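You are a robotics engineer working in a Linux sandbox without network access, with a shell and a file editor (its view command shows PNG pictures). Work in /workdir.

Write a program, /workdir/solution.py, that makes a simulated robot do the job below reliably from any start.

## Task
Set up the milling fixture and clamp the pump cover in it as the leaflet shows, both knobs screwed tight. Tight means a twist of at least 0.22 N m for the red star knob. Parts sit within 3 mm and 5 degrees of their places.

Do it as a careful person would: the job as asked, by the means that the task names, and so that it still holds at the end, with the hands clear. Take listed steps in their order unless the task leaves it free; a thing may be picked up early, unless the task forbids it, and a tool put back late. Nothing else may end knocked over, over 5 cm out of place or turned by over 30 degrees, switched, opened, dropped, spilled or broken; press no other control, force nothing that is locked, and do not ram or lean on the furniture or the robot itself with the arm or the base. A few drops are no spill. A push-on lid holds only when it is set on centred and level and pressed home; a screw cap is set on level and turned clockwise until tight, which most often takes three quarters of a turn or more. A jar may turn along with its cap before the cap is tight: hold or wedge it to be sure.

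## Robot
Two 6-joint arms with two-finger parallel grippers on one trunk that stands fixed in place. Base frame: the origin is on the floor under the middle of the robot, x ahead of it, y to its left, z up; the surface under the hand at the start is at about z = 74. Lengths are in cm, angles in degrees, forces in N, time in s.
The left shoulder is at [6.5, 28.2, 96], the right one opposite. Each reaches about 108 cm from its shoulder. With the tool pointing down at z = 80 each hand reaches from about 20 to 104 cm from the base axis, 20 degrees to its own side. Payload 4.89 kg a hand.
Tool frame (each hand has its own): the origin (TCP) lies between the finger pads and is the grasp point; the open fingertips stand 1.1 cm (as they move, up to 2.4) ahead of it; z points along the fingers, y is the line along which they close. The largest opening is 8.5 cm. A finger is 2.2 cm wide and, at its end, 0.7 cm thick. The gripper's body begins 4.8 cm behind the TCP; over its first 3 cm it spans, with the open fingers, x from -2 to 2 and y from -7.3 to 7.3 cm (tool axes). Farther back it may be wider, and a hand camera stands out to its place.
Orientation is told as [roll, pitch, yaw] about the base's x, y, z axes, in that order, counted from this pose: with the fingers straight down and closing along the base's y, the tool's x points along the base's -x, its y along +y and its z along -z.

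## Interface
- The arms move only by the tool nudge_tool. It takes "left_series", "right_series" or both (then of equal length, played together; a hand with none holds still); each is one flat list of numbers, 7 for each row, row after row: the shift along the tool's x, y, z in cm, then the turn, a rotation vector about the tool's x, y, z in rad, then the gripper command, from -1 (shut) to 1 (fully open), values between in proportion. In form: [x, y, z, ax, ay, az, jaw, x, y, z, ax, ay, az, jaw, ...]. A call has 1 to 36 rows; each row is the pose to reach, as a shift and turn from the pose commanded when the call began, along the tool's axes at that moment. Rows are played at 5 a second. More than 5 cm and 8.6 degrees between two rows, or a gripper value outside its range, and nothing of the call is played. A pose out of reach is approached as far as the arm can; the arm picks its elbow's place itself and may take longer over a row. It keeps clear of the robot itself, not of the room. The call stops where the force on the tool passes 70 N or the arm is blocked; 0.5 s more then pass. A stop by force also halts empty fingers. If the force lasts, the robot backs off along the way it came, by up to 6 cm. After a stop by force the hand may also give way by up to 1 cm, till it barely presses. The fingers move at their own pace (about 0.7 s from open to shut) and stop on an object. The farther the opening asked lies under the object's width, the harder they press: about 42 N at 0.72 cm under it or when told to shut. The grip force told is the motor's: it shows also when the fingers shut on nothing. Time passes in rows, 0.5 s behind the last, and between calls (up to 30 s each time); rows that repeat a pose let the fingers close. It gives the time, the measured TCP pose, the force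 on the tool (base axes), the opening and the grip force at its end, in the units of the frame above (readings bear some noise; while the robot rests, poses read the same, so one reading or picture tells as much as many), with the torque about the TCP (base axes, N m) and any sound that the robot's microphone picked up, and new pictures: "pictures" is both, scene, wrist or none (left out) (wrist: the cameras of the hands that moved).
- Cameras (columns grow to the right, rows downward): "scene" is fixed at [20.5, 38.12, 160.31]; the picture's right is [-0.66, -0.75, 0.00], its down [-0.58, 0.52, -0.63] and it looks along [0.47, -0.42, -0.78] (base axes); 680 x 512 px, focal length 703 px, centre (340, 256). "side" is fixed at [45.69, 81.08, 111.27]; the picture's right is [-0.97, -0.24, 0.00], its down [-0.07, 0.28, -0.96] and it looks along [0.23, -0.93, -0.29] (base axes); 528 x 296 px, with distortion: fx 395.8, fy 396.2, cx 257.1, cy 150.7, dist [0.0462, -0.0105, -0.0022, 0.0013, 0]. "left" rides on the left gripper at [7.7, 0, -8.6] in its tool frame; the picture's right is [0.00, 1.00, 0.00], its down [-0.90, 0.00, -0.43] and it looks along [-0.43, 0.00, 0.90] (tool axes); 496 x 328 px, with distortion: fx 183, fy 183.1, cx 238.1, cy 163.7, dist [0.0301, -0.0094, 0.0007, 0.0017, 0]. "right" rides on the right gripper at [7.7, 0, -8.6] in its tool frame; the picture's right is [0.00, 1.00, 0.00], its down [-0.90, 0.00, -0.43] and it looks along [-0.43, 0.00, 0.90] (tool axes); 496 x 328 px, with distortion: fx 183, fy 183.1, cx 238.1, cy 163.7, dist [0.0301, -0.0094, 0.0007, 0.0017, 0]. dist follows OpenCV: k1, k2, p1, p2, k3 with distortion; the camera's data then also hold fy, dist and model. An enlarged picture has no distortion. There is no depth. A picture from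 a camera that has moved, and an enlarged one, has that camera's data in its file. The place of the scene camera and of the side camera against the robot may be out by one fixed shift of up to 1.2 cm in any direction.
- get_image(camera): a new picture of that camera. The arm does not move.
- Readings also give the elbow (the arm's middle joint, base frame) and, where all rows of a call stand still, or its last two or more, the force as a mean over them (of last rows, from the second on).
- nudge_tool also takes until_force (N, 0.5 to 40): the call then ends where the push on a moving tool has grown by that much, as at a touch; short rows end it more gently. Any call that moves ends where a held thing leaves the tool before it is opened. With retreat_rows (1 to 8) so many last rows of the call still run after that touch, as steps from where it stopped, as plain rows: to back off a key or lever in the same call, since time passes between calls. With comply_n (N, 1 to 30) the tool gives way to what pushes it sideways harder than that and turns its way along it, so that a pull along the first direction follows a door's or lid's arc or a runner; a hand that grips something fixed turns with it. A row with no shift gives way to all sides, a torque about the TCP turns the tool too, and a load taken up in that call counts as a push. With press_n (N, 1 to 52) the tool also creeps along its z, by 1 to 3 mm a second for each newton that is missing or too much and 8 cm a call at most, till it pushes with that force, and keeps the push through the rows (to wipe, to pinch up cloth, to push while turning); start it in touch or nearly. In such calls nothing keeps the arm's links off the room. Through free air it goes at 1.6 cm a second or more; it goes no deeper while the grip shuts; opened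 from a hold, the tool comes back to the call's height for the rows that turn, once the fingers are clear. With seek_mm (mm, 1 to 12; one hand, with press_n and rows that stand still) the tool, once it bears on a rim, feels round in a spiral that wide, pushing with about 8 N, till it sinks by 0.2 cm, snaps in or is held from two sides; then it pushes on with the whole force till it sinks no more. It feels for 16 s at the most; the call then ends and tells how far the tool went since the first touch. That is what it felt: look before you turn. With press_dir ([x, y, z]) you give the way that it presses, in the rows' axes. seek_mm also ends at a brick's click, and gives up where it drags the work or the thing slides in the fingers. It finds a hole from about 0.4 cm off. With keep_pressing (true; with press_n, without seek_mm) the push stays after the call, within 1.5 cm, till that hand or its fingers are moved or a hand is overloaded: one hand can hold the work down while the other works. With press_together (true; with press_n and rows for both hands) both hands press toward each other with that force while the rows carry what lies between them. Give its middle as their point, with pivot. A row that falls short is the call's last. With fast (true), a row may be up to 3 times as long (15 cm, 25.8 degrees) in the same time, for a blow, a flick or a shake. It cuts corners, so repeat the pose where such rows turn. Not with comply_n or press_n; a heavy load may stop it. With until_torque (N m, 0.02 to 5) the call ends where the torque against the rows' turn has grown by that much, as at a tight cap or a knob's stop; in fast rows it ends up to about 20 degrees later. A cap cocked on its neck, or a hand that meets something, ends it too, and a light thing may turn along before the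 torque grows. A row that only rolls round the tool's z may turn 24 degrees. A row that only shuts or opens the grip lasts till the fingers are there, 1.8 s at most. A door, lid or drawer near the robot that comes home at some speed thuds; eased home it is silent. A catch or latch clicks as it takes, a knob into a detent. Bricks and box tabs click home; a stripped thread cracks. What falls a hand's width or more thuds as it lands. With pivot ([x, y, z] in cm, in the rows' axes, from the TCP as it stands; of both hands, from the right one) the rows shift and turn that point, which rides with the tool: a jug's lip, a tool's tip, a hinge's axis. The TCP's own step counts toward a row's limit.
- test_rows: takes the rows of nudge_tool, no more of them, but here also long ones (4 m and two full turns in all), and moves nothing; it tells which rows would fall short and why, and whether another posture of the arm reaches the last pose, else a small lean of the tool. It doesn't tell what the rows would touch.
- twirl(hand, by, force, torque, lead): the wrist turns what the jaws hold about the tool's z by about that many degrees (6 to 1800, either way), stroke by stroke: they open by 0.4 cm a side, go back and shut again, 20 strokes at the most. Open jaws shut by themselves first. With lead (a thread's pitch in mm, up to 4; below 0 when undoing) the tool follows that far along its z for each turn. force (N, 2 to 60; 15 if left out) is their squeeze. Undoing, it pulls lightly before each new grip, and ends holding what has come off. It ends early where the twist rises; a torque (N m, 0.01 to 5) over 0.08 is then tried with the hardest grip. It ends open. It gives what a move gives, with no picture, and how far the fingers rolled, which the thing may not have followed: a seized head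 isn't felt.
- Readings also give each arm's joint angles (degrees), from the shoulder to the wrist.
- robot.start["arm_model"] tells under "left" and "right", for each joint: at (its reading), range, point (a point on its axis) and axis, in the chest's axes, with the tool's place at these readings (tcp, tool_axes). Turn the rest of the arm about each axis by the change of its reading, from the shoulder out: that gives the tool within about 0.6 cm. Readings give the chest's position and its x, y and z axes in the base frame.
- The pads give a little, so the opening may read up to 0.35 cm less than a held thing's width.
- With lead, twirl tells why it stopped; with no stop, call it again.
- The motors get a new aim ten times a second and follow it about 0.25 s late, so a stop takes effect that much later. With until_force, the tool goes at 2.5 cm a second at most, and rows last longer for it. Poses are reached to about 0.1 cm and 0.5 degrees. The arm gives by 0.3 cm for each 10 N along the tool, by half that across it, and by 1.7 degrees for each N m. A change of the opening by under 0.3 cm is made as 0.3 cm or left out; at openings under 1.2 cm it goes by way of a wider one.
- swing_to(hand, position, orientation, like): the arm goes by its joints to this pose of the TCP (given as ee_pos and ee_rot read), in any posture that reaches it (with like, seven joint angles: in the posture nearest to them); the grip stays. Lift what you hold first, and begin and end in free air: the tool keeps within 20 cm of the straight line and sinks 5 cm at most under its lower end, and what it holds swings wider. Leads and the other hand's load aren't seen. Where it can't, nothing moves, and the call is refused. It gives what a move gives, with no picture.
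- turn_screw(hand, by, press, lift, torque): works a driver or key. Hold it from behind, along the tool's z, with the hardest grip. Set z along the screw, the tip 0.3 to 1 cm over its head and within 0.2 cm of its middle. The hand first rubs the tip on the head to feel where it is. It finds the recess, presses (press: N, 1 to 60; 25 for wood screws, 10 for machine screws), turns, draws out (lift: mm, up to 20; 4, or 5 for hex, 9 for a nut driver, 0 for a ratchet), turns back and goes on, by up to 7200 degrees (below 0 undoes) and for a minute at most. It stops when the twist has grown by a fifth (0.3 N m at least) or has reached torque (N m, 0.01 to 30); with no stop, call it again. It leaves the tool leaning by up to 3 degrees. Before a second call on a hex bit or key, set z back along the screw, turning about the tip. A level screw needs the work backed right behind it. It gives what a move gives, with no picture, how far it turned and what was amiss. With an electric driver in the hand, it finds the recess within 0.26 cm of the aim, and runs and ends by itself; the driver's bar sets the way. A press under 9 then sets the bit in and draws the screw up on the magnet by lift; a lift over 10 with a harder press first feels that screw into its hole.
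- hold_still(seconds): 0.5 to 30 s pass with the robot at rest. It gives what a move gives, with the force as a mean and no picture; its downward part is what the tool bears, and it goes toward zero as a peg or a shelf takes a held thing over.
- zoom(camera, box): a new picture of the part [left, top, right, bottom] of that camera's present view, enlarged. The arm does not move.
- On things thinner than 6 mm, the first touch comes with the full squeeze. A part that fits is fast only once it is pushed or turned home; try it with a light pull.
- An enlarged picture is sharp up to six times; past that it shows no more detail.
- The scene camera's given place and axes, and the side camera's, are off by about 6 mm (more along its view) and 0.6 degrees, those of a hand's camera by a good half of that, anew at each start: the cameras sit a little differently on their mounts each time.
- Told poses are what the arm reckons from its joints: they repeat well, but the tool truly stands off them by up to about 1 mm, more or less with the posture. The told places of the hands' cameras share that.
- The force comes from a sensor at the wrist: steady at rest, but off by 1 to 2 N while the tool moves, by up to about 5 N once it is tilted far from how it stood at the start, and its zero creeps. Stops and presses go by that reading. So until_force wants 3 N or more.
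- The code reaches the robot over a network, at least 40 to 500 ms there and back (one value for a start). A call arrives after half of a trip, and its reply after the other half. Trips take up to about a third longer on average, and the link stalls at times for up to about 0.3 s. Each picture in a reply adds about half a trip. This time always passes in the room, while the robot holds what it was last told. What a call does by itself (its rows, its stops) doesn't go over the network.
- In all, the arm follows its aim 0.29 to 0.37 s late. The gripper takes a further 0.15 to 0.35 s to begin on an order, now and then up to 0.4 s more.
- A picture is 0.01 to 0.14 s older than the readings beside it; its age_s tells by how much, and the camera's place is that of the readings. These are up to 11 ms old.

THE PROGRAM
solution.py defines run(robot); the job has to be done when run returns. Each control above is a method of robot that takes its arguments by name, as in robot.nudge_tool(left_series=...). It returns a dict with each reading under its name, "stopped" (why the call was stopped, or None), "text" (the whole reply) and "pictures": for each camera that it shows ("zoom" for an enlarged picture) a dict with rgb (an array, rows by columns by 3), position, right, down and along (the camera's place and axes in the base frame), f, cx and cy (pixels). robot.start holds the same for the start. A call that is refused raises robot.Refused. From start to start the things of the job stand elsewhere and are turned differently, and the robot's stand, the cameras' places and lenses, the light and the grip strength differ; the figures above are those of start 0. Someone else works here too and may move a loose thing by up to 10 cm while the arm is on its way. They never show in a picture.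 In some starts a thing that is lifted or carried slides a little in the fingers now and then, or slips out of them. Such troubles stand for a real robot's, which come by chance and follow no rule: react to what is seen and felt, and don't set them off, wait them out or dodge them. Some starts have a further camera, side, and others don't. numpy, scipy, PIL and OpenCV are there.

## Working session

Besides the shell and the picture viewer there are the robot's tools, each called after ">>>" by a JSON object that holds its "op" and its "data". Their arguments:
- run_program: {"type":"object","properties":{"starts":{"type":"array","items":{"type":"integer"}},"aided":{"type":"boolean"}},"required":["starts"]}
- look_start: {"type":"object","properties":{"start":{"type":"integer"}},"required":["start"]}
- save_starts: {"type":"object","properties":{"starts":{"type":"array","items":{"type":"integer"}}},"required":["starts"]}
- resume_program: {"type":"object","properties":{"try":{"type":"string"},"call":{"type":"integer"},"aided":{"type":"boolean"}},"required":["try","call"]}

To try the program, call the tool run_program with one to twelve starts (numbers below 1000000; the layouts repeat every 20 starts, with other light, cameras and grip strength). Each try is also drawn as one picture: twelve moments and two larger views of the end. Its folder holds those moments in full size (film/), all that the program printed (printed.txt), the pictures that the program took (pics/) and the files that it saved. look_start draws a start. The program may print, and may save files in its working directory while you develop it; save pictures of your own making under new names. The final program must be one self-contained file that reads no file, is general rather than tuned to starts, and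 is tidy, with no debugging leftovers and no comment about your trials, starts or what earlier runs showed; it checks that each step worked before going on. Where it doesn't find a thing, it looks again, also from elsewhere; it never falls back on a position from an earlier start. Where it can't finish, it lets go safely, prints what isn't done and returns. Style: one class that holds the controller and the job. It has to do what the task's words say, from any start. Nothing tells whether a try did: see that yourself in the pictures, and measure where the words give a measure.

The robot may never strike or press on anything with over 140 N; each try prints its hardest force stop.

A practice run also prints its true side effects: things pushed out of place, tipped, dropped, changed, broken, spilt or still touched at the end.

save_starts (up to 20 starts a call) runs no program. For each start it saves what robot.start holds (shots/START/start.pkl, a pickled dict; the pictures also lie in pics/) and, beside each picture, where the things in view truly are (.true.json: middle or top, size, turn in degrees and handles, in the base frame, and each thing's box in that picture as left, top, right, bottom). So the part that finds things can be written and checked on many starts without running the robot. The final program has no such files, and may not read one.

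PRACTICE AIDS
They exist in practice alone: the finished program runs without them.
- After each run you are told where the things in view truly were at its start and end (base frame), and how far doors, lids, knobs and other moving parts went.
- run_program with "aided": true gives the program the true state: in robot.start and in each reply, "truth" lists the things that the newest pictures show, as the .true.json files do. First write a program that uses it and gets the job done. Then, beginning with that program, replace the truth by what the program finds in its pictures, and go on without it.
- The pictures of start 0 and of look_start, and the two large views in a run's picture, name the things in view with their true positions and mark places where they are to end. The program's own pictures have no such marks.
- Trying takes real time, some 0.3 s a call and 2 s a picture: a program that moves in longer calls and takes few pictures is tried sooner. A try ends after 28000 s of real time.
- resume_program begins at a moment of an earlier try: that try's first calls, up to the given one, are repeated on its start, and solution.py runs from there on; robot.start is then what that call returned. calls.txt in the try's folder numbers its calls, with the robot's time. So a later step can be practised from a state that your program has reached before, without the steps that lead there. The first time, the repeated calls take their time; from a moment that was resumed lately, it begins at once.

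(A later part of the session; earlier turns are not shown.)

>>> {"op": "run_program", "data": {"starts": [1,2,4,5,6,8,11,13,14,15], "aided": true}}

```text
start 1: the program ran to its end; ended at 400 s after 184 calls; force stops 0; side effects: none; picture: runs/010_start1/film.png
truly, at the start (base frame, cm): rest pad middle [76.9, 24.3, 75.5], turned 146.0 degrees; heel post middle [79.0, 29.3, 76.3], turned 22.0 degrees; rest pad middle [74.5, 6.2, 75.5], turned 42.0 degrees; heel post middle [43.7, 13.7, 76.3], turned -149.0 degrees; large locating pin middle [78.5, 12.5, 76.3], turned -170.0 degrees; small locating pin middle [48.2, 29.0, 76.3], turned -95.0 degrees; aluminium pump cover middle [47.1, -6.0, 74.8], turned -145.0 degrees; strap clamp middle [75.5, -4.0, 74.6], turned -52.0 degrees; thick washer middle [74.7, -19.7, 74.4], turned -74.0 degrees; strap clamp middle [63.3, -21.5, 74.6], turned 169.0 degrees; thick washer middle [71.0, -29.5, 74.4], turned -111.0 degrees; red star knob middle [82.3, -34.4, 75.1], turned 77.0 degrees; red star knob middle [69.5, -39.9, 75.1], turned -148.0 degrees; white pin stand middle [61.5, 28.0, 75.0], turned -90.0 degrees
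truly, at the end (base frame, cm): rest pad middle [77.0, 24.3, 75.5], turned 146.0 degrees; heel post middle [78.9, 29.3, 76.3], turned 22.0 degrees; rest pad middle [74.5, 6.2, 75.5], turned 42.0 degrees; heel post middle [43.8, 13.7, 76.3], turned -149.0 degrees; large locating pin middle [78.6, 12.5, 76.3], turned -170.0 degrees; small locating pin middle [48.3, 29.0, 76.3], turned -96.0 degrees; aluminium pump cover middle [47.2, -5.9, 74.8], turned -145.0 degrees; strap clamp middle [75.5, -4.0, 74.6], turned -52.0 degrees; thick washer middle [74.7, -19.7, 74.4], turned -74.0 degrees; strap clamp middle [63.3, -21.5, 74.6], turned 169.0 degrees; thick washer middle [71.0, -29.5, 74.4], turned -111.0 degrees; red star knob middle [82.4, -34.4, 75.1], turned 77.0 degrees; red star knob middle [69.4, -39.9, 75.1], turned -148.0 degrees; white pin stand middle [61.5, 28.0, 75.0], turned -90.0 degrees

start 2: the program ran to its end; ended at 351 s after 169 calls; force stops 0; side effects: none; picture: runs/010_start2/film.png
truly, at the start (base frame, cm): rest pad middle [80.9, 15.8, 75.5], turned -92.0 degrees; heel post middle [56.9, 32.5, 76.3], turned 69.0 degrees; rest pad middle [79.0, -11.1, 75.5], turned 122.0 degrees; heel post middle [83.4, 43.7, 76.3], turned 167.0 degrees; large locating pin middle [82.0, 27.9, 76.3], turned 86.0 degrees; small locating pin middle [76.0, 5.6, 76.3], turned 137.0 degrees; aluminium pump cover middle [52.8, -0.3, 74.8], turned -2.0 degrees; strap clamp middle [55.5, -34.3, 74.6], turned -86.0 degrees; thick washer middle [69.9, -34.0, 74.4], turned -23.0 degrees; strap clamp middle [58.6, -22.2, 74.6], turned 96.0 degrees; thick washer middle [51.5, -15.0, 74.4], turned 108.0 degrees; red star knob middle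 [73.9, -26.3, 75.1], turned 60.0 degrees; red star knob middle [69.4, -40.6, 75.1], turned -168.0 degrees; white pin stand middle [66.5, 28.0, 75.0], turned -90.0 degrees
truly, at the end (base frame, cm): rest pad middle [79.6, -5.5, 75.5], turned 84.0 degrees; heel post middle [57.0, 32.5, 76.3], turned 69.0 degrees; rest pad middle [78.7, -13.3, 75.1], turned 163.0 degrees; heel post middle [83.5, 43.7, 76.3], turned 166.0 degrees; large locating pin middle [82.0, 27.9, 76.3], turned 86.0 degrees; small locating pin middle [76.0, 5.6, 76.3], turned 137.0 degrees; aluminium pump cover middle [52.8, -0.3, 74.8], turned -2.0 degrees; strap clamp middle [55.5, -34.4, 74.6], turned -86.0 degrees; thick washer middle [69.9, -34.0, 74.4], turned -23.0 degrees; strap clamp middle [58.6, -22.2, 74.6], turned 96.0 degrees; thick washer middle [51.6, -15.0, 74.4], turned 107.0 degrees; red star knob middle [69.7, -3.6, 79.1], turned 63.0 degrees; red star knob middle [69.4, -40.6, 75.1], turned -168.0 degrees; white pin stand middle [66.5, 28.0, 75.0], turned -90.0 degrees

start 4: the program ran to its end; ended at 391 s after 183 calls; force stops 0; side effects: none; picture: runs/010_start4/film.png
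truly, at the start (base frame, cm): rest pad middle [70.4, 13.5, 75.5], turned 92.0 degrees; heel post middle [39.4, 5.5, 76.3], turned -123.0 degrees; rest pad middle [69.9, 25.7, 75.5], turned 128.0 degrees; heel post middle [48.9, 5.5, 76.3], turned 72.0 degrees; large locating pin middle [72.3, 2.2, 76.3], turned -145.0 degrees; small locating pin middle [36.9, 32.6, 76.3], turned -118.0 degrees; aluminium pump cover middle [36.4, -7.6, 74.8], turned -84.0 degrees; strap clamp middle [61.9, -41.2, 74.6], turned 158.0 degrees; thick washer middle [71.9, -8.6, 74.4], turned -7.0 degrees; strap clamp middle [63.6, -30.0, 74.6], turned 88.0 degrees; thick washer middle [47.9, -24.4, 74.4], turned 143.0 degrees; red star knob middle [63.6, -20.3, 75.1], turned 38.0 degrees; red star knob middle [48.2, -8.1, 75.1], turned 121.0 degrees; white pin stand middle [56.5, 28.0, 75.0], turned -90.0 degrees; leaflet middle [90.2, 3.1, 87.3], turned -91.0 degrees
truly, at the end (base frame, cm): rest pad middle [70.4, 13.5, 75.5], turned 101.0 degrees; heel post middle [42.6, -0.2, 74.9], turned 157.0 degrees; rest pad middle [70.0, 25.7, 75.5], turned 128.0 degrees; heel post middle [49.0, 5.5, 76.3], turned 72.0 degrees; large locating pin middle [72.3, 2.2, 76.3], turned -146.0 degrees; small locating pin middle [36.9, 32.6, 76.3], turned -123.0 degrees; aluminium pump cover middle [36.4, -7.5, 74.8], turned -84.0 degrees; strap clamp middle [61.9, -41.2, 74.6], turned 158.0 degrees; thick washer middle [73.0, -3.9, 74.4], turned -38.0 degrees; strap clamp middle [63.6, -30.0, 74.6], turned 88.0 degrees; thick washer middle [47.9, -24.4, 74.4], turned 142.0 degrees; red star knob middle [63.6, -20.3, 75.1], turned 38.0 degrees; red star knob middle [48.2, -8.1, 75.1], turned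 121.0 degrees; white pin stand middle [56.5, 28.0, 75.0], turned -90.0 degrees

start 5: the program ran to its end; ended at 337 s after 158 calls; force stops 1, the hardest at 70 N; side effects: none; picture: runs/010_start5/film.png
truly, at the start (base frame, cm): rest pad middle [80.8, 32.8, 75.5], turned -39.0 degrees; heel post middle [61.4, 42.3, 76.3], turned -11.0 degrees; rest pad middle [77.3, 22.8, 75.5], turned -118.0 degrees; heel post middle [59.7, 29.6, 76.3], turned -64.0 degrees; large locating pin middle [59.6, 23.9, 76.3], turned -156.0 degrees; small locating pin middle [80.7, 28.5, 76.3], turned -5.0 degrees; aluminium pump cover middle [54.8, 11.5, 74.8], turned 156.0 degrees; strap clamp middle [81.6, -35.1, 74.6], turned -23.0 degrees; thick washer middle [73.5, -22.6, 74.4], turned -54.0 degrees; strap clamp middle [89.7, -11.2, 74.6], turned 170.0 degrees; thick washer middle [83.9, 2.2, 74.4], turned 72.0 degrees; red star knob middle [87.6, -26.7, 75.1], turned -97.0 degrees; red star knob middle [59.8, -9.1, 75.1], turned 75.0 degrees; white pin stand middle [71.5, 33.0, 75.0], turned -90.0 degrees
truly, at the end (base frame, cm): rest pad middle [80.8, 32.8, 75.5], turned -39.0 degrees; heel post middle [61.4, 42.3, 76.3], turned -11.0 degrees; rest pad middle [77.3, 22.8, 75.5], turned -118.0 degrees; heel post middle [59.8, 29.5, 76.3], turned -63.0 degrees; large locating pin middle [59.7, 23.9, 76.3], turned -142.0 degrees; small locating pin middle [80.7, 28.5, 76.3], turned -10.0 degrees; aluminium pump cover middle [54.8, 11.5, 74.8], turned 156.0 degrees; strap clamp middle [82.0, -35.2, 74.6], turned -21.0 degrees; thick washer middle [73.6, -22.6, 74.4], turned -55.0 degrees; strap clamp middle [89.7, -11.4, 74.6], turned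 169.0 degrees; thick washer middle [86.1, -5.8, 74.4], turned 85.0 degrees; red star knob middle [87.7, -26.8, 75.1], turned -97.0 degrees; red star knob middle [61.1, -9.9, 75.4], turned 82.0 degrees; white pin stand middle [71.5, 33.0, 75.0], turned -90.0 degrees

start 6: the program ran to its end; ended at 375 s after 184 calls; force stops 0; side effects: none; picture: runs/010_start6/film.png
truly, at the start (base frame, cm): rest pad middle [86.0, 22.1, 75.5], turned -174.0 degrees; heel post middle [62.8, 25.1, 76.3], turned -165.0 degrees; rest pad middle [49.4, 4.6, 75.5], turned 26.0 degrees; heel post middle [82.8, 30.2, 76.3], turned -24.0 degrees; large locating pin middle [81.1, 36.3, 76.3], turned 177.0 degrees; small locating pin middle [56.8, 25.7, 76.3], turned 13.0 degrees; aluminium pump cover middle [57.5, 13.2, 74.8], turned 81.0 degrees; strap clamp middle [54.8, -7.7, 74.6], turned -74.0 degrees; thick washer middle [65.4, -38.7, 74.4], turned -64.0 degrees; strap clamp middle [79.7, -33.4, 74.6], turned 117.0 degrees; thick washer middle [86.1, -7.0, 74.4], turned -69.0 degrees; red star knob middle [74.9, -25.1, 75.1], turned 119.0 degrees; red star knob middle [52.5, -19.1, 75.1], turned 179.0 degrees; white pin stand middle [71.5, 28.0, 75.0], turned -90.0 degrees
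truly, at the end (base frame, cm): rest pad middle [86.0, 22.1, 75.5], turned -174.0 degrees; heel post middle [62.8, 25.1, 76.3], turned -165.0 degrees; rest pad middle [49.3, 4.6, 75.5], turned 26.0 degrees; heel post middle [82.7, 30.2, 76.3], turned -30.0 degrees; large locating pin middle [81.1, 36.4, 76.3], turned 177.0 degrees; small locating pin middle [56.8, 25.8, 76.3], turned 13.0 degrees; aluminium pump cover middle [57.5, 13.1, 74.8], turned 81.0 degrees; strap clamp middle [54.8, -7.7, 74.6], turned -74.0 degrees; thick washer middle [65.4, -38.7, 74.4], turned -64.0 degrees; strap clamp middle [79.7, -33.4, 74.6], turned 117.0 degrees; thick washer middle [86.1, -7.0, 74.4], turned -70.0 degrees; red star knob middle [74.9, -25.1, 75.1], turned 119.0 degrees; red star knob middle [52.5, -19.1, 75.1], turned 179.0 degrees; white pin stand middle [71.5, 28.0, 75.0], turned -90.0 degrees

start 8: the program ran to its end; ended at 270 s after 147 calls; force stops 0; side effects: none; picture: runs/010_start8/film.png
truly, at the start (base frame, cm): rest pad middle [92.1, 18.8, 75.5], turned 15.0 degrees; heel post middle [78.1, 38.1, 76.3], turned -27.0 degrees; rest pad middle [61.7, -15.0, 75.5], turned 75.0 degrees; heel post middle [88.8, 10.7, 76.3], turned -145.0 degrees; large locating pin middle [80.7, 32.6, 76.3], turned -103.0 degrees; small locating pin middle [61.2, 16.1, 76.3], turned 64.0 degrees; aluminium pump cover middle [55.2, 4.8, 74.8], turned -82.0 degrees; strap clamp middle [87.8, -23.6, 74.6], turned -116.0 degrees; thick washer middle [50.5, -42.0, 74.4], turned -18.0 degrees; strap clamp middle [67.4, -37.6, 74.6], turned 106.0 degrees; thick washer middle [59.5, -8.5, 74.4], turned 50.0 degrees; red star knob middle [84.4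, -11.4, 75.1], turned 143.0 degrees; red star knob middle [95.6, -40.7, 75.1], turned 21.0 degrees; white pin stand middle [71.5, 23.0, 75.0], turned -90.0 degrees
truly, at the end (base frame, cm): rest pad middle [90.9, 17.7, 75.2], turned 124.0 degrees; heel post middle [78.7, 38.6, 74.9], turned -94.0 degrees; rest pad middle [61.9, -10.0, 75.5], turned -91.0 degrees; heel post middle [89.0, 12.8, 74.9], turned 168.0 degrees; large locating pin middle [77.3, 36.6, 75.0], turned -131.0 degrees; small locating pin middle [59.6, 18.9, 75.0], turned 33.0 degrees; aluminium pump cover middle [55.3, 4.8, 74.8], turned -82.0 degrees; strap clamp middle [83.0, -30.8, 74.6], turned -124.0 degrees; thick washer middle [50.6, -42.0, 74.4], turned -17.0 degrees; strap clamp middle [67.4, -37.5, 74.6], turned 106.0 degrees; thick washer middle [59.5, -8.5, 74.4], turned 49.0 degrees; red star knob middle [84.4, -11.4, 75.1], turned 143.0 degrees; red star knob middle [95.6, -40.7, 75.1], turned 20.0 degrees; white pin stand middle [71.5, 23.0, 75.0], turned -90.0 degrees

start 11: the program ran to its end; ended at 359 s after 184 calls; force stops 0; side effects: none; picture: runs/010_start11/film.png
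truly, at the start (base frame, cm): rest pad middle [69.8, 15.5, 75.5], turned -123.0 degrees; heel post middle [64.0, 18.9, 76.3], turned -6.0 degrees; rest pad middle [63.1, 38.9, 75.5], turned -59.0 degrees; heel post middle [45.3, 37.0, 76.3], turned -90.0 degrees; large locating pin middle [70.9, 25.8, 76.3], turned 136.0 degrees; small locating pin middle [70.2, 5.3, 76.3], turned 82.0 degrees; aluminium pump cover middle [43.1, 13.5, 74.8], turned -115.0 degrees; strap clamp middle [39.9, -1.3, 74.6], turned 83.0 degrees; thick washer middle [58.9, -23.0, 74.4], turned 128.0 degrees; strap clamp middle [70.7, -8.7, 74.6], turned 68.0 degrees; thick washer middle [53.7, -22.0, 74.4], turned -122.0 degrees; red star knob middle [42.9, -30.1, 75.1], turned 63.0 degrees; red star knob middle [48.7, -20.6, 75.1], turned -80.0 degrees; white pin stand middle [56.5, 28.0, 75.0], turned -90.0 degrees; leaflet middle [88.7, -7.2, 87.3], turned -96.0 degrees
truly, at the end (base frame, cm): rest pad middle [69.8, 15.5, 75.5], turned -124.0 degrees; heel post middle [64.0, 18.9, 76.3], turned -6.0 degrees; rest pad middle [63.1, 39.0, 75.5], turned -59.0 degrees; heel post middle [45.4, 37.0, 76.3], turned -90.0 degrees; large locating pin middle [71.0, 25.8, 76.3], turned 136.0 degrees; small locating pin middle [70.2, 5.3, 76.3], turned 82.0 degrees; aluminium pump cover middle [43.1, 13.6, 74.8], turned -115.0 degrees; strap clamp middle [39.8, -1.2, 74.6], turned 83.0 degrees; thick washer middle [58.8, -23.0, 74.4], turned 129.0 degrees; strap clamp middle [70.6, -8.6, 74.6], turned 68.0 degrees; thick washer middle [53.6, -22.0, 74.4], turned -122.0 degrees; red star knob middle [42.9, -30.2, 75.1], turned 63.0 degrees; red star knob middle [48.7, -20.7, 75.1], turned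 -80.0 degrees; white pin stand middle [56.5, 28.0, 75.0], turned -90.0 degrees

start 13: the program ran to its end; ended at 342 s after 184 calls; force stops 0; side effects: none; picture: runs/010_start13/film.png
truly, at the start (base frame, cm): rest pad middle [73.4, 29.6, 75.5], turned 5.0 degrees; heel post middle [66.0, 45.3, 76.3], turned -18.0 degrees; rest pad middle [45.0, 26.1, 75.5], turned -158.0 degrees; heel post middle [54.3, 17.2, 76.3], turned 54.0 degrees; large locating pin middle [49.5, 15.5, 76.3], turned 120.0 degrees; small locating pin middle [51.1, 6.4, 76.3], turned -134.0 degrees; aluminium pump cover middle [45.6, 0.6, 74.8], turned -90.0 degrees; strap clamp middle [52.1, -25.2, 74.6], turned 12.0 degrees; thick washer middle [42.8, -9.8, 74.4], turned 153.0 degrees; strap clamp middle [44.5, -19.2, 74.6], turned -16.0 degrees; thick washer middle [41.8, -24.1, 74.4], turned -90.0 degrees; red star knob middle [49.6, -6.6, 75.1], turned 108.0 degrees; red star knob middle [74.3, -15.8, 75.1], turned -43.0 degrees; white pin stand middle [61.5, 33.0, 75.0], turned -90.0 degrees
truly, at the end (base frame, cm): rest pad middle [73.4, 29.6, 75.5], turned 5.0 degrees; heel post middle [66.0, 45.3, 76.3], turned -18.0 degrees; rest pad middle [45.0, 26.1, 75.5], turned -158.0 degrees; heel post middle [54.3, 17.2, 76.3], turned 55.0 degrees; large locating pin middle [49.5, 15.5, 76.3], turned 120.0 degrees; small locating pin middle [51.2, 6.4, 76.3], turned -134.0 degrees; aluminium pump cover middle [45.6, 0.6, 74.8], turned -90.0 degrees; strap clamp middle [52.1, -25.2, 74.6], turned 12.0 degrees; thick washer middle [42.9, -9.8, 74.4], turned 153.0 degrees; strap clamp middle [44.4, -19.2, 74.6], turned -16.0 degrees; thick washer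 middle [41.8, -24.1, 74.4], turned -90.0 degrees; red star knob middle [49.7, -6.6, 75.1], turned 108.0 degrees; red star knob middle [74.3, -15.8, 75.1], turned -43.0 degrees; white pin stand middle [61.5, 33.0, 75.0], turned -90.0 degrees

start 14: the program ran to its end; ended at 361 s after 184 calls; force stops 0; side effects: none; picture: runs/010_start14/film.png
truly, at the start (base frame, cm): rest pad middle [38.4, 41.0, 75.5], turned -150.0 degrees; heel post middle [66.7, 12.3, 76.3], turned 0.0 degrees; rest pad middle [67.9, 0.9, 75.5], turned -62.0 degrees; heel post middle [40.5, 22.1, 76.3], turned 161.0 degrees; large locating pin middle [62.9, 18.7, 76.3], turned -78.0 degrees; small locating pin middle [53.8, 50.3, 76.3], turned -66.0 degrees; aluminium pump cover middle [36.4, 6.5, 74.8], turned 170.0 degrees; strap clamp middle [45.4, -19.7, 74.6], turned 162.0 degrees; thick washer middle [67.9, 8.0, 74.4], turned 66.0 degrees; strap clamp middle [34.5, -19.7, 74.6], turned -98.0 degrees; thick washer middle [62.7, -14.0, 74.4], turned 131.0 degrees; red star knob middle [33.0, -1.8, 75.1], turned 77.0 degrees; red star knob middle [44.2, -31.3, 75.1], turned 89.0 degrees; white pin stand middle [51.5, 33.0, 75.0], turned -90.0 degrees; leaflet middle [81.7, 8.2, 87.3], turned -87.0 degrees
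truly, at the end (base frame, cm): rest pad middle [38.4, 41.0, 75.5], turned -151.0 degrees; heel post middle [66.2, 14.9, 74.9], turned 10.0 degrees; rest pad middle [67.9, 0.9, 75.5], turned -62.0 degrees; heel post middle [40.5, 22.1, 76.3], turned 166.0 degrees; large locating pin middle [62.9, 18.7, 76.3], turned -79.0 degrees; small locating pin middle [53.8, 50.3, 76.3], turned -56.0 degrees; aluminium pump cover middle [36.3, 6.5, 74.8], turned 170.0 degrees; strap clamp middle [45.4, -19.7, 74.6], turned 162.0 degrees; thick washer middle [68.0, 8.0, 74.4], turned 66.0 degrees; strap clamp middle [34.5, -19.6, 74.6], turned -98.0 degrees; thick washer middle [62.7, -14.0, 74.4], turned 132.0 degrees; red star knob middle [32.9, -1.7, 75.1], turned 77.0 degrees; red star knob middle [44.2, -31.2, 75.1], turned 89.0 degrees; white pin stand middle [51.5, 33.0, 75.0], turned -90.0 degrees

start 15: the program ran to its end; ended at 318 s after 170 calls; force stops 0; side effects: none; picture: runs/010_start15/film.png
truly, at the start (base frame, cm): rest pad middle [82.3, 15.7, 75.5], turned 89.0 degrees; heel post middle [85.0, -14.2, 76.3], turned -36.0 degrees; rest pad middle [70.1, 12.2, 75.5], turned -80.0 degrees; heel post middle [53.4, 8.2, 76.3], turned 169.0 degrees; large locating pin middle [58.7, 17.0, 76.3], turned -79.0 degrees; small locating pin middle [57.9, -0.2, 76.3], turned 179.0 degrees; aluminium pump cover middle [58.1, -11.4, 74.8], turned 37.0 degrees; strap clamp middle [80.6, -48.3, 74.6], turned -157.0 degrees; thick washer middle [76.1, -33.9, 74.4], turned -18.0 degrees; strap clamp middle [51.4, -29.0, 74.6], turned -36.0 degrees; thick washer middle [58.1, -24.1, 74.4], turned 104.0 degrees; red star knob middle [78.1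, -26.4, 75.1], turned -3.0 degrees; red star knob middle [67.2, -41.3, 75.1], turned 136.0 degrees; white pin stand middle [71.5, 23.0, 75.0], turned -90.0 degrees
truly, at the end (base frame, cm): rest pad middle [80.1, 15.1, 75.1], turned 80.0 degrees; heel post middle [85.0, -14.2, 76.3], turned -37.0 degrees; rest pad middle [70.8, 12.6, 75.2], turned -92.0 degrees; heel post middle [53.2, 8.5, 76.3], turned 168.0 degrees; large locating pin middle [58.6, 17.0, 76.3], turned -79.0 degrees; small locating pin middle [57.9, -0.2, 76.3], turned 179.0 degrees; aluminium pump cover middle [58.2, -11.4, 74.8], turned 37.0 degrees; strap clamp middle [76.0, -53.1, 74.6], turned -155.0 degrees; thick washer middle [76.2, -33.9, 74.4], turned -17.0 degrees; strap clamp middle [51.5, -29.0, 74.6], turned -36.0 degrees; thick washer middle [58.2, -24.1, 74.4], turned 104.0 degrees; red star knob middle [78.1, -26.4, 75.1], turned -3.0 degrees; red star knob middle [67.1, -41.2, 75.1], turned 136.0 degrees; white pin stand middle [71.5, 23.0, 75.0], turned -90.0 degrees
```

```bash
cd /workdir; for d in runs/010_*; do echo $d; cut -c1-420 $d/events.txt; done
```

```text
runs/010_start1
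runs/010_start11
runs/010_start13
  down heel post 0.5699999999999932
  down aluminium pump cover 1.1200000000000045
runs/010_start14
  down large locating pin 0.27333333333334053
  down small locating pin 0.30333333333332746
SLID strap clamp plate 253.4 [0.03 0.01 0.23] 1 2.4
  down strap clamp 0.3500000000000085
runs/010_start15
MISSED rest pad [82.3, 15.7, 75.5] 32.7 {'name': 'rest pad', 'centre': [80.1, 15.1, 75.1], 'size': [2.4, 2.4, 3.0], 'yaw': 80.0, 'tilt': 61, 'foot_top_z': [73.1, 77.1]}
SLID rest pad lift 43.5 [-0.39 -1.    0.34] 90 3.0
SLID rest pad plate 45.9 [-0.47 -0.94  0.31] 90 3.0
  down rest pad -0.28999999999999204
SLID heel post lift 64.2 [-0.01  0.41  0.05] 0 1.77
SLID heel post plate 68.0 [0.12 0.43 0.03] 1 1.77
SLID large locating pin lift 86.1 [0.06 0.19 0.03] 1 1.95
MISSED strap clamp [80.6, -48.3, 74.6] 199.9 {'name': 'strap clamp', 'centre': [76.0, -53.1, 74.6], 'size': [7.5, 2.4, 1.2], 'yaw': -155.0, 'tilt': 0, 'foot_top_z': [74.0, 75.2]}
runs/010_start2
LOST rest pad lift 37.1 stopped in row 6 (left hand): the held thing left the tool; the commanded pose is now the measured one [80.9  15.82 90.04] 0.0 ['t: 37.1', 'heard: thud', 'stopped in row 6 (left hand): the held thing left the tool; the commanded pose is now the measured one']
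    [80.9, 15.8, 75.5] {'name': 'rest pad', 'centre': [79.6, -5.5, 75.5], 'size': [2.4, 2.4, 3.0], 'yaw': 84.0, 'tilt': 180, 'foot_top_z': [74.0, 77.0]}
MISSED rest pad [79.0, -11.1, 75.5] 174.1 {'name': 'rest pad', 'centre': [78.7, -13.3, 75.1], 'size': [2.4, 2.4, 3.0], 'yaw': 163.0, 'tilt': 61, 'foot_top_z': [72.9, 77.3]}
  down aluminium pump cover 0.46999999999999886
SLID strap clamp lift 265.7 [0.   0.03 0.33] 1 2.4
SLID strap clamp plate 268.5 [-0.05 -0.03  0.33] 1 2.4
  down strap clamp 0.4300000000000068
LOST red star knob plate 317.5 stopped in row 12 (right hand): the held thing left the tool; the commanded pose is now the measured one [6.652e+01 3.000e-02 8.968e+01] 2.24 ['t: 317.5', 'heard: thud', 'stopped in row 12 (right hand): the held thing left the tool; the commanded pose is now the measured one']
    [73.9, -26.3, 75.1] {'name': 'red star knob', 'centre': [69.7, -3.6, 79.1], 'size': [3.5, 3.3, 2.3], 'yaw': 63.0, 'tilt': 90, 'foot_top_z': [76.9, 81.2]}
runs/010_start4
LOST heel post back 73.5 stopped in row 11 (left hand): the held thing left the tool; the commanded pose is now the measured one [41.12  4.91 89.98] 0.0 ['t: 73.5', 'heard: thud', 'stopped in row 11 (left hand): the held thing left the tool; the commanded pose is now the measured one']
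    [39.4, 5.5, 76.3] {'name': 'heel post', 'centre': [48.9, 5.5, 76.3], 'size': [1.8, 1.8, 4.6], 'yaw': 72.0, 'tilt': 0, 'foot_top_z': [74.0, 78.6]}
SLID heel post lift 114.2 [ 0.02 -0.33  0.06] 0 1.79
SLID heel post plate 116.6 [ 0.06 -0.27  0.01] 0 1.79
  down heel post 0.5300000000000011
SLID small locating pin lift 163.0 [-0.06  0.03  0.74] 3 1.96
SLID small locating pin plate 167.3 [ 0.03 -0.03  0.62] 3 1.96
  down small locating pin 1.673333333333332
  down strap clamp 0.20000000000000284
runs/010_start5
  down heel post 0.1599999999999966
MISSED thick washer [83.9, 2.2, 74.4] 215.5 {'name': 'thick washer', 'centre': [86.1, -5.8, 74.4], 'size': [2.3, 2.3, 0.8], 'yaw': 85.0, 'tilt': 0, 'foot_top_z': [74.0, 74.8]}
MISSED strap clamp [81.6, -35.1, 74.6] 254.7 {'name': 'strap clamp', 'centre': [82.0, -35.2, 74.6], 'size': [7.5, 2.4, 1.2], 'yaw': -21.0, 'tilt': 0, 'foot_top_z': [74.0, 75.2]}
MISSED thick washer [73.5, -22.6, 74.4] 265.7 {'name': 'thick washer', 'centre': [73.6, -22.6, 74.4], 'size': [2.3, 2.3, 0.8], 'yaw': -55.0, 'tilt': 0, 'foot_top_z': [74.0, 74.8]}
SLID strap clamp lift 278.6 [ 0.05 -0.3   0.03] 0 2.39
SLID strap clamp plate 282.5 [ 0.   -0.34 -0.04] 0 2.39
  down strap clamp 0.5900000000000034
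LOST red star knob lift 328.9 stopped in row 4 (right hand): the held thing left the tool; the commanded pose is now the measured one [59.69 -9.05 89.33] 0.0 ['t: 328.9', 'stops so far: 1, the hardest at 70 N', 'stopped in row 4 (right hand): the held thing left the tool; the commanded pose is now the measured one']
    [59.8, -9.1, 75.1] {'name': 'red star knob', 'centre': [61.1, -9.9, 75.4], 'size': [3.5, 3.3, 2.3], 'yaw': 82.0, 'tilt': 51, 'foot_top_z': [73.4, 77.4]}
runs/010_start6
SLID aluminium pump cover plate 187.3 [0.1  0.07 0.56] 0 5.0
  down aluminium pump cover 0.6000000000000085
  down strap clamp 0.25
runs/010_start8
MISSED rest pad [92.1, 18.8, 75.5] 32.2 {'name': 'rest pad', 'centre': [90.9, 17.7, 75.2], 'size': [2.4, 2.4, 3.0], 'yaw': 124.0, 'tilt': 90, 'foot_top_z': [73.9, 76.5]}
MISSED heel post [78.1, 38.1, 76.3] 41.9 {'name': 'heel post', 'centre': [78.7, 38.2, 74.9], 'size': [1.8, 1.8, 4.6], 'yaw': -94.0, 'tilt': 90, 'foot_top_z': [73.6, 76.1]}
LOST heel post lift 52.5 stopped in row 5 (left hand): the held thing left the tool; the commanded pose is now the measured one [89.24 10.22 90.  ] 0.0 ['t: 52.5', 'heard: thud', 'stopped in row 5 (left hand): the held thing left the tool; the commanded pose is now the measured one']
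    [88.8, 10.7, 76.3] {'name': 'heel post', 'centre': [89.0, 12.8, 74.9], 'size': [1.8, 1.8, 4.6], 'yaw': 168.0, 'tilt': 90, 'foot_top_z': [73.7, 76.2]}
LOST large locating pin back 71.0 stopped in row 8 (left hand): the held thing left the tool; the commanded pose is now the measured one [78.51 22.4  89.85] 0.0 ['t: 71.0', 'heard: thud', 'stopped in row 8 (left hand): the held thing left the tool; the commanded pose is now the measured one']
    [80.7, 32.6, 76.3] {'name': 'large locating pin', 'centre': [77.3, 36.6, 75.0], 'size': [2.0, 2.0, 4.6], 'yaw': -130.0, 'tilt': 90, 'foot_top_z': [73.7, 76.3]}
LOST small locating pin lift 83.7 stopped in row 6 (left hand): the held thing left the tool; the commanded pose is now the measured one [61.13 16.13 90.08] 0.0 ['t: 83.7', 'stopped in row 6 (left hand): the held thing left the tool; the commanded pose is now the measured one']
    [61.2, 16.1, 76.3] {'name': 'small locating pin', 'centre': [59.6, 18.9, 75.0], 'size': [2.0, 2.0, 4.6], 'yaw': 33.0, 'tilt': 90, 'foot_top_z': [73.6, 76.4]}
LOST rest pad lift 140.3 stopped in row 5 (right hand): the held thing left the tool; the commanded pose is now the measured one [ 61.67 -14.97  89.83] 0.0 ['t: 140.3', 'stopped in row 5 (right hand): the held thing left the tool; the commanded pose is now the measured one']
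    [61.7, -15.0, 75.5] {'name': 'rest pad', 'centre': [61.9, -10.0, 75.5], 'size': [2.4, 2.4, 3.0], 'yaw': -91.0, 'tilt': 180, 'foot_top_z': [74.0, 77.0]}
MISSED strap clamp [87.8, -23.6, 74.6] 150.9 {'name': 'strap clamp', 'centre': [83.0, -30.8, 74.6], 'size': [7.5, 2.4, 1.2], 'yaw': -124.0, 'tilt': 0, 'foot_top_z': [74.0, 75.2]}
```

```bash
cd /workdir; ls; ls dev runs shots | head -100; cat dev/base.py dev/base2.py
```

```text
dev
pics
runs
shots
solution.py
start0
dev:
base.py
base2.py
e1.py
e2.py
e3.py
e4.py
e5.py
e6.py
e7.py
e8.py
sheet.py

runs:
002_start0
003_start0
004_start0
005_start0
006_start0
007_start0
008_start0
009_start10
009_start12
009_start16
009_start3
009_start7
009_start9
010_start1
010_start11
010_start13
010_start14
010_start15
010_start2
010_start4
010_start5
010_start6
010_start8

shots:
0
1
10
11
12
13
14
15
16
17
18
19
2
3
4
5
6
7
8
9
import math, pickle, time
import numpy as np, cv2
from scipy.spatial.transform import Rotation as Rot, Slerp
R0=np.diag([-1.,1.,-1.])
def rot_of(rpy): return Rot.from_euler('xyz',rpy,degrees=True).as_matrix()@R0
def down(yaw): return rot_of([0,0,yaw])
def proj(pic,P):
    d=np.asarray(P,float)-pic['position']
    z=d@pic['along']
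    return np.stack([pic['f']*(d@pic['right'])/z+pic['cx'],pic['f']*(d@pic['down'])/z+pic['cy']],-1)
class Dev:
    def __init__(s,robot):
        s.r=robot; s.last=robot.start; s.jaw={'left':1.,'right':1.}; s.log=[]
        s.truth=robot.start.get('truth')
    def pos(s,h): return np.array(s.last[h+'_ee_pos'],float)
    def rot(s,h): return rot_of(s.last[h+'_ee_rot'])
    def show(s,h,tag=''):
        l=s.last
        print(tag,h,'t',l['t'],l[h+'_ee_pos'],l[h+'_ee_rot'],'F',l[h+'_wrist_force'],'T',l[h+'_ft_torque'],'w',l[h+'_gripper_width'],'gf',l[h+'_finger_force'],l['stopped'])
    def move(s,h,p=None,R=None,width=None,step=4.,hold=0,**kw):
        p0,Ra=s.pos(h),s.rot(h)
        p=p0 if p is None else np.array(p,float); R=Ra if R is None else R
        if width is not None: s.jaw[h]=float(np.clip(width/4.25-1,-1,1))
        d=Ra.T@(p-p0); rv=Rot.from_matrix(Ra.T@R).as_rotvec()
        n=max(1,math.ceil(np.linalg.norm(d)/step),math.ceil(np.degrees(np.linalg.norm(rv))/8))
        rows=[[*(d*k/n),*(rv*k/n),s.jaw[h]] for k in range(1,n+1)]
        rows+= [rows[-1]]*hold
        s.last=s.r.nudge_tool(**{h+'_series':[float(v) for r in rows for v in r]},**kw)
        return s.last
    def zoom(s,cam,P,half,base=None,tag=''):
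        base=base or s.r.get_image(camera=cam)['pictures'][cam]
        c=proj(base,P); r=half*base['f']/((np.array(P)-base['position'])@base['along'])
        H,W=base['rgb'].shape[:2]
        box=[max(0,c[0]-r*W/H),max(0,c[1]-r),min(W,c[0]+r*W/H),min(H,c[1]+r)]
        z=s.r.zoom(camera=cam,box=[int(round(b)) for b in box])['pictures']['zoom']
        s.log.append(dict(tag=tag,cam=cam,pic=z,base={k:v for k,v in base.items() if k!='rgb'},box=box,last={k:v for k,v in s.last.items() if k!='pictures'}))
        return z
    def save(s): pickle.dump(s.log,open('log.pkl','wb'))
    def th(s,name): return [t for t in s.truth if name in t['name']]
class Dev2(Dev):
    def __init__(s,robot):
        super().__init__(robot)
        s.cmd={h:[s.pos(h),s.rot(h)] for h in('left','right')}; s.n={'left':1,'right':1}
    def sync(s,h): s.cmd[h]=[s.pos(h),s.rot(h)]; s.n[h]=1
    def move(s,h,p=None,R=None,width=None,step=4.,hold=1,free=True,**kw):
        p0,Ra=s.cmd[h]
        p=p0 if p is None else np.array(p,float); R=Ra if R is None else R
        if width is not None: s.jaw[h]=float(np.clip(width/4.25-1,-1,1))
        d=Ra.T@(p-p0); rv=Rot.from_matrix(Ra.T@R).as_rotvec()
        n=max(1,math.ceil(np.linalg.norm(d)/step),math.ceil(np.degrees(np.linalg.norm(rv))/8))
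        rows=[[*(d*k/n),*(rv*k/n),s.jaw[h]] for k in range(1,n+1)]
        rows+= [rows[-1]]*hold
        s.last=s.r.nudge_tool(**{h+'_series':[float(v) for r in rows[:36] for v in r]},**kw)
        if 'press_n' in kw: s.sync(h)
        elif s.last['stopped']:
            u=(p-p0)/max(np.linalg.norm(p-p0),1e-9); s.cmd[h]=[p0+u*((s.pos(h)-p0)@u),R]
        else:
            s.cmd[h]=[p,R]
            if free and np.linalg.norm(d)>1:
                s.n[h]+=1; g=max(.1,1/s.n[h]); s.cmd[h][0]=p+g*(s.pos(h)-p)
                s.cmd[h][1]=Rot.from_rotvec(g*Rot.from_matrix(s.rot(h)@R.T).as_rotvec()).as_matrix()@R
        return s.last
    def tr(s,name,cam='scene'):
        t=s.r.get_image(camera=cam).get('truth',[])
        print('   truth',[(x['centre'],x['yaw'],x['tilt']) for x in t if name in x['name']]); return [x for x in t if name in x['name']]
def tip(w): return float(np.interp(w,[0,1.8,2.4,3.5,5,6,8.5],[2.38,2.42,2.38,2.28,2.05,1.87,1.08]))
```

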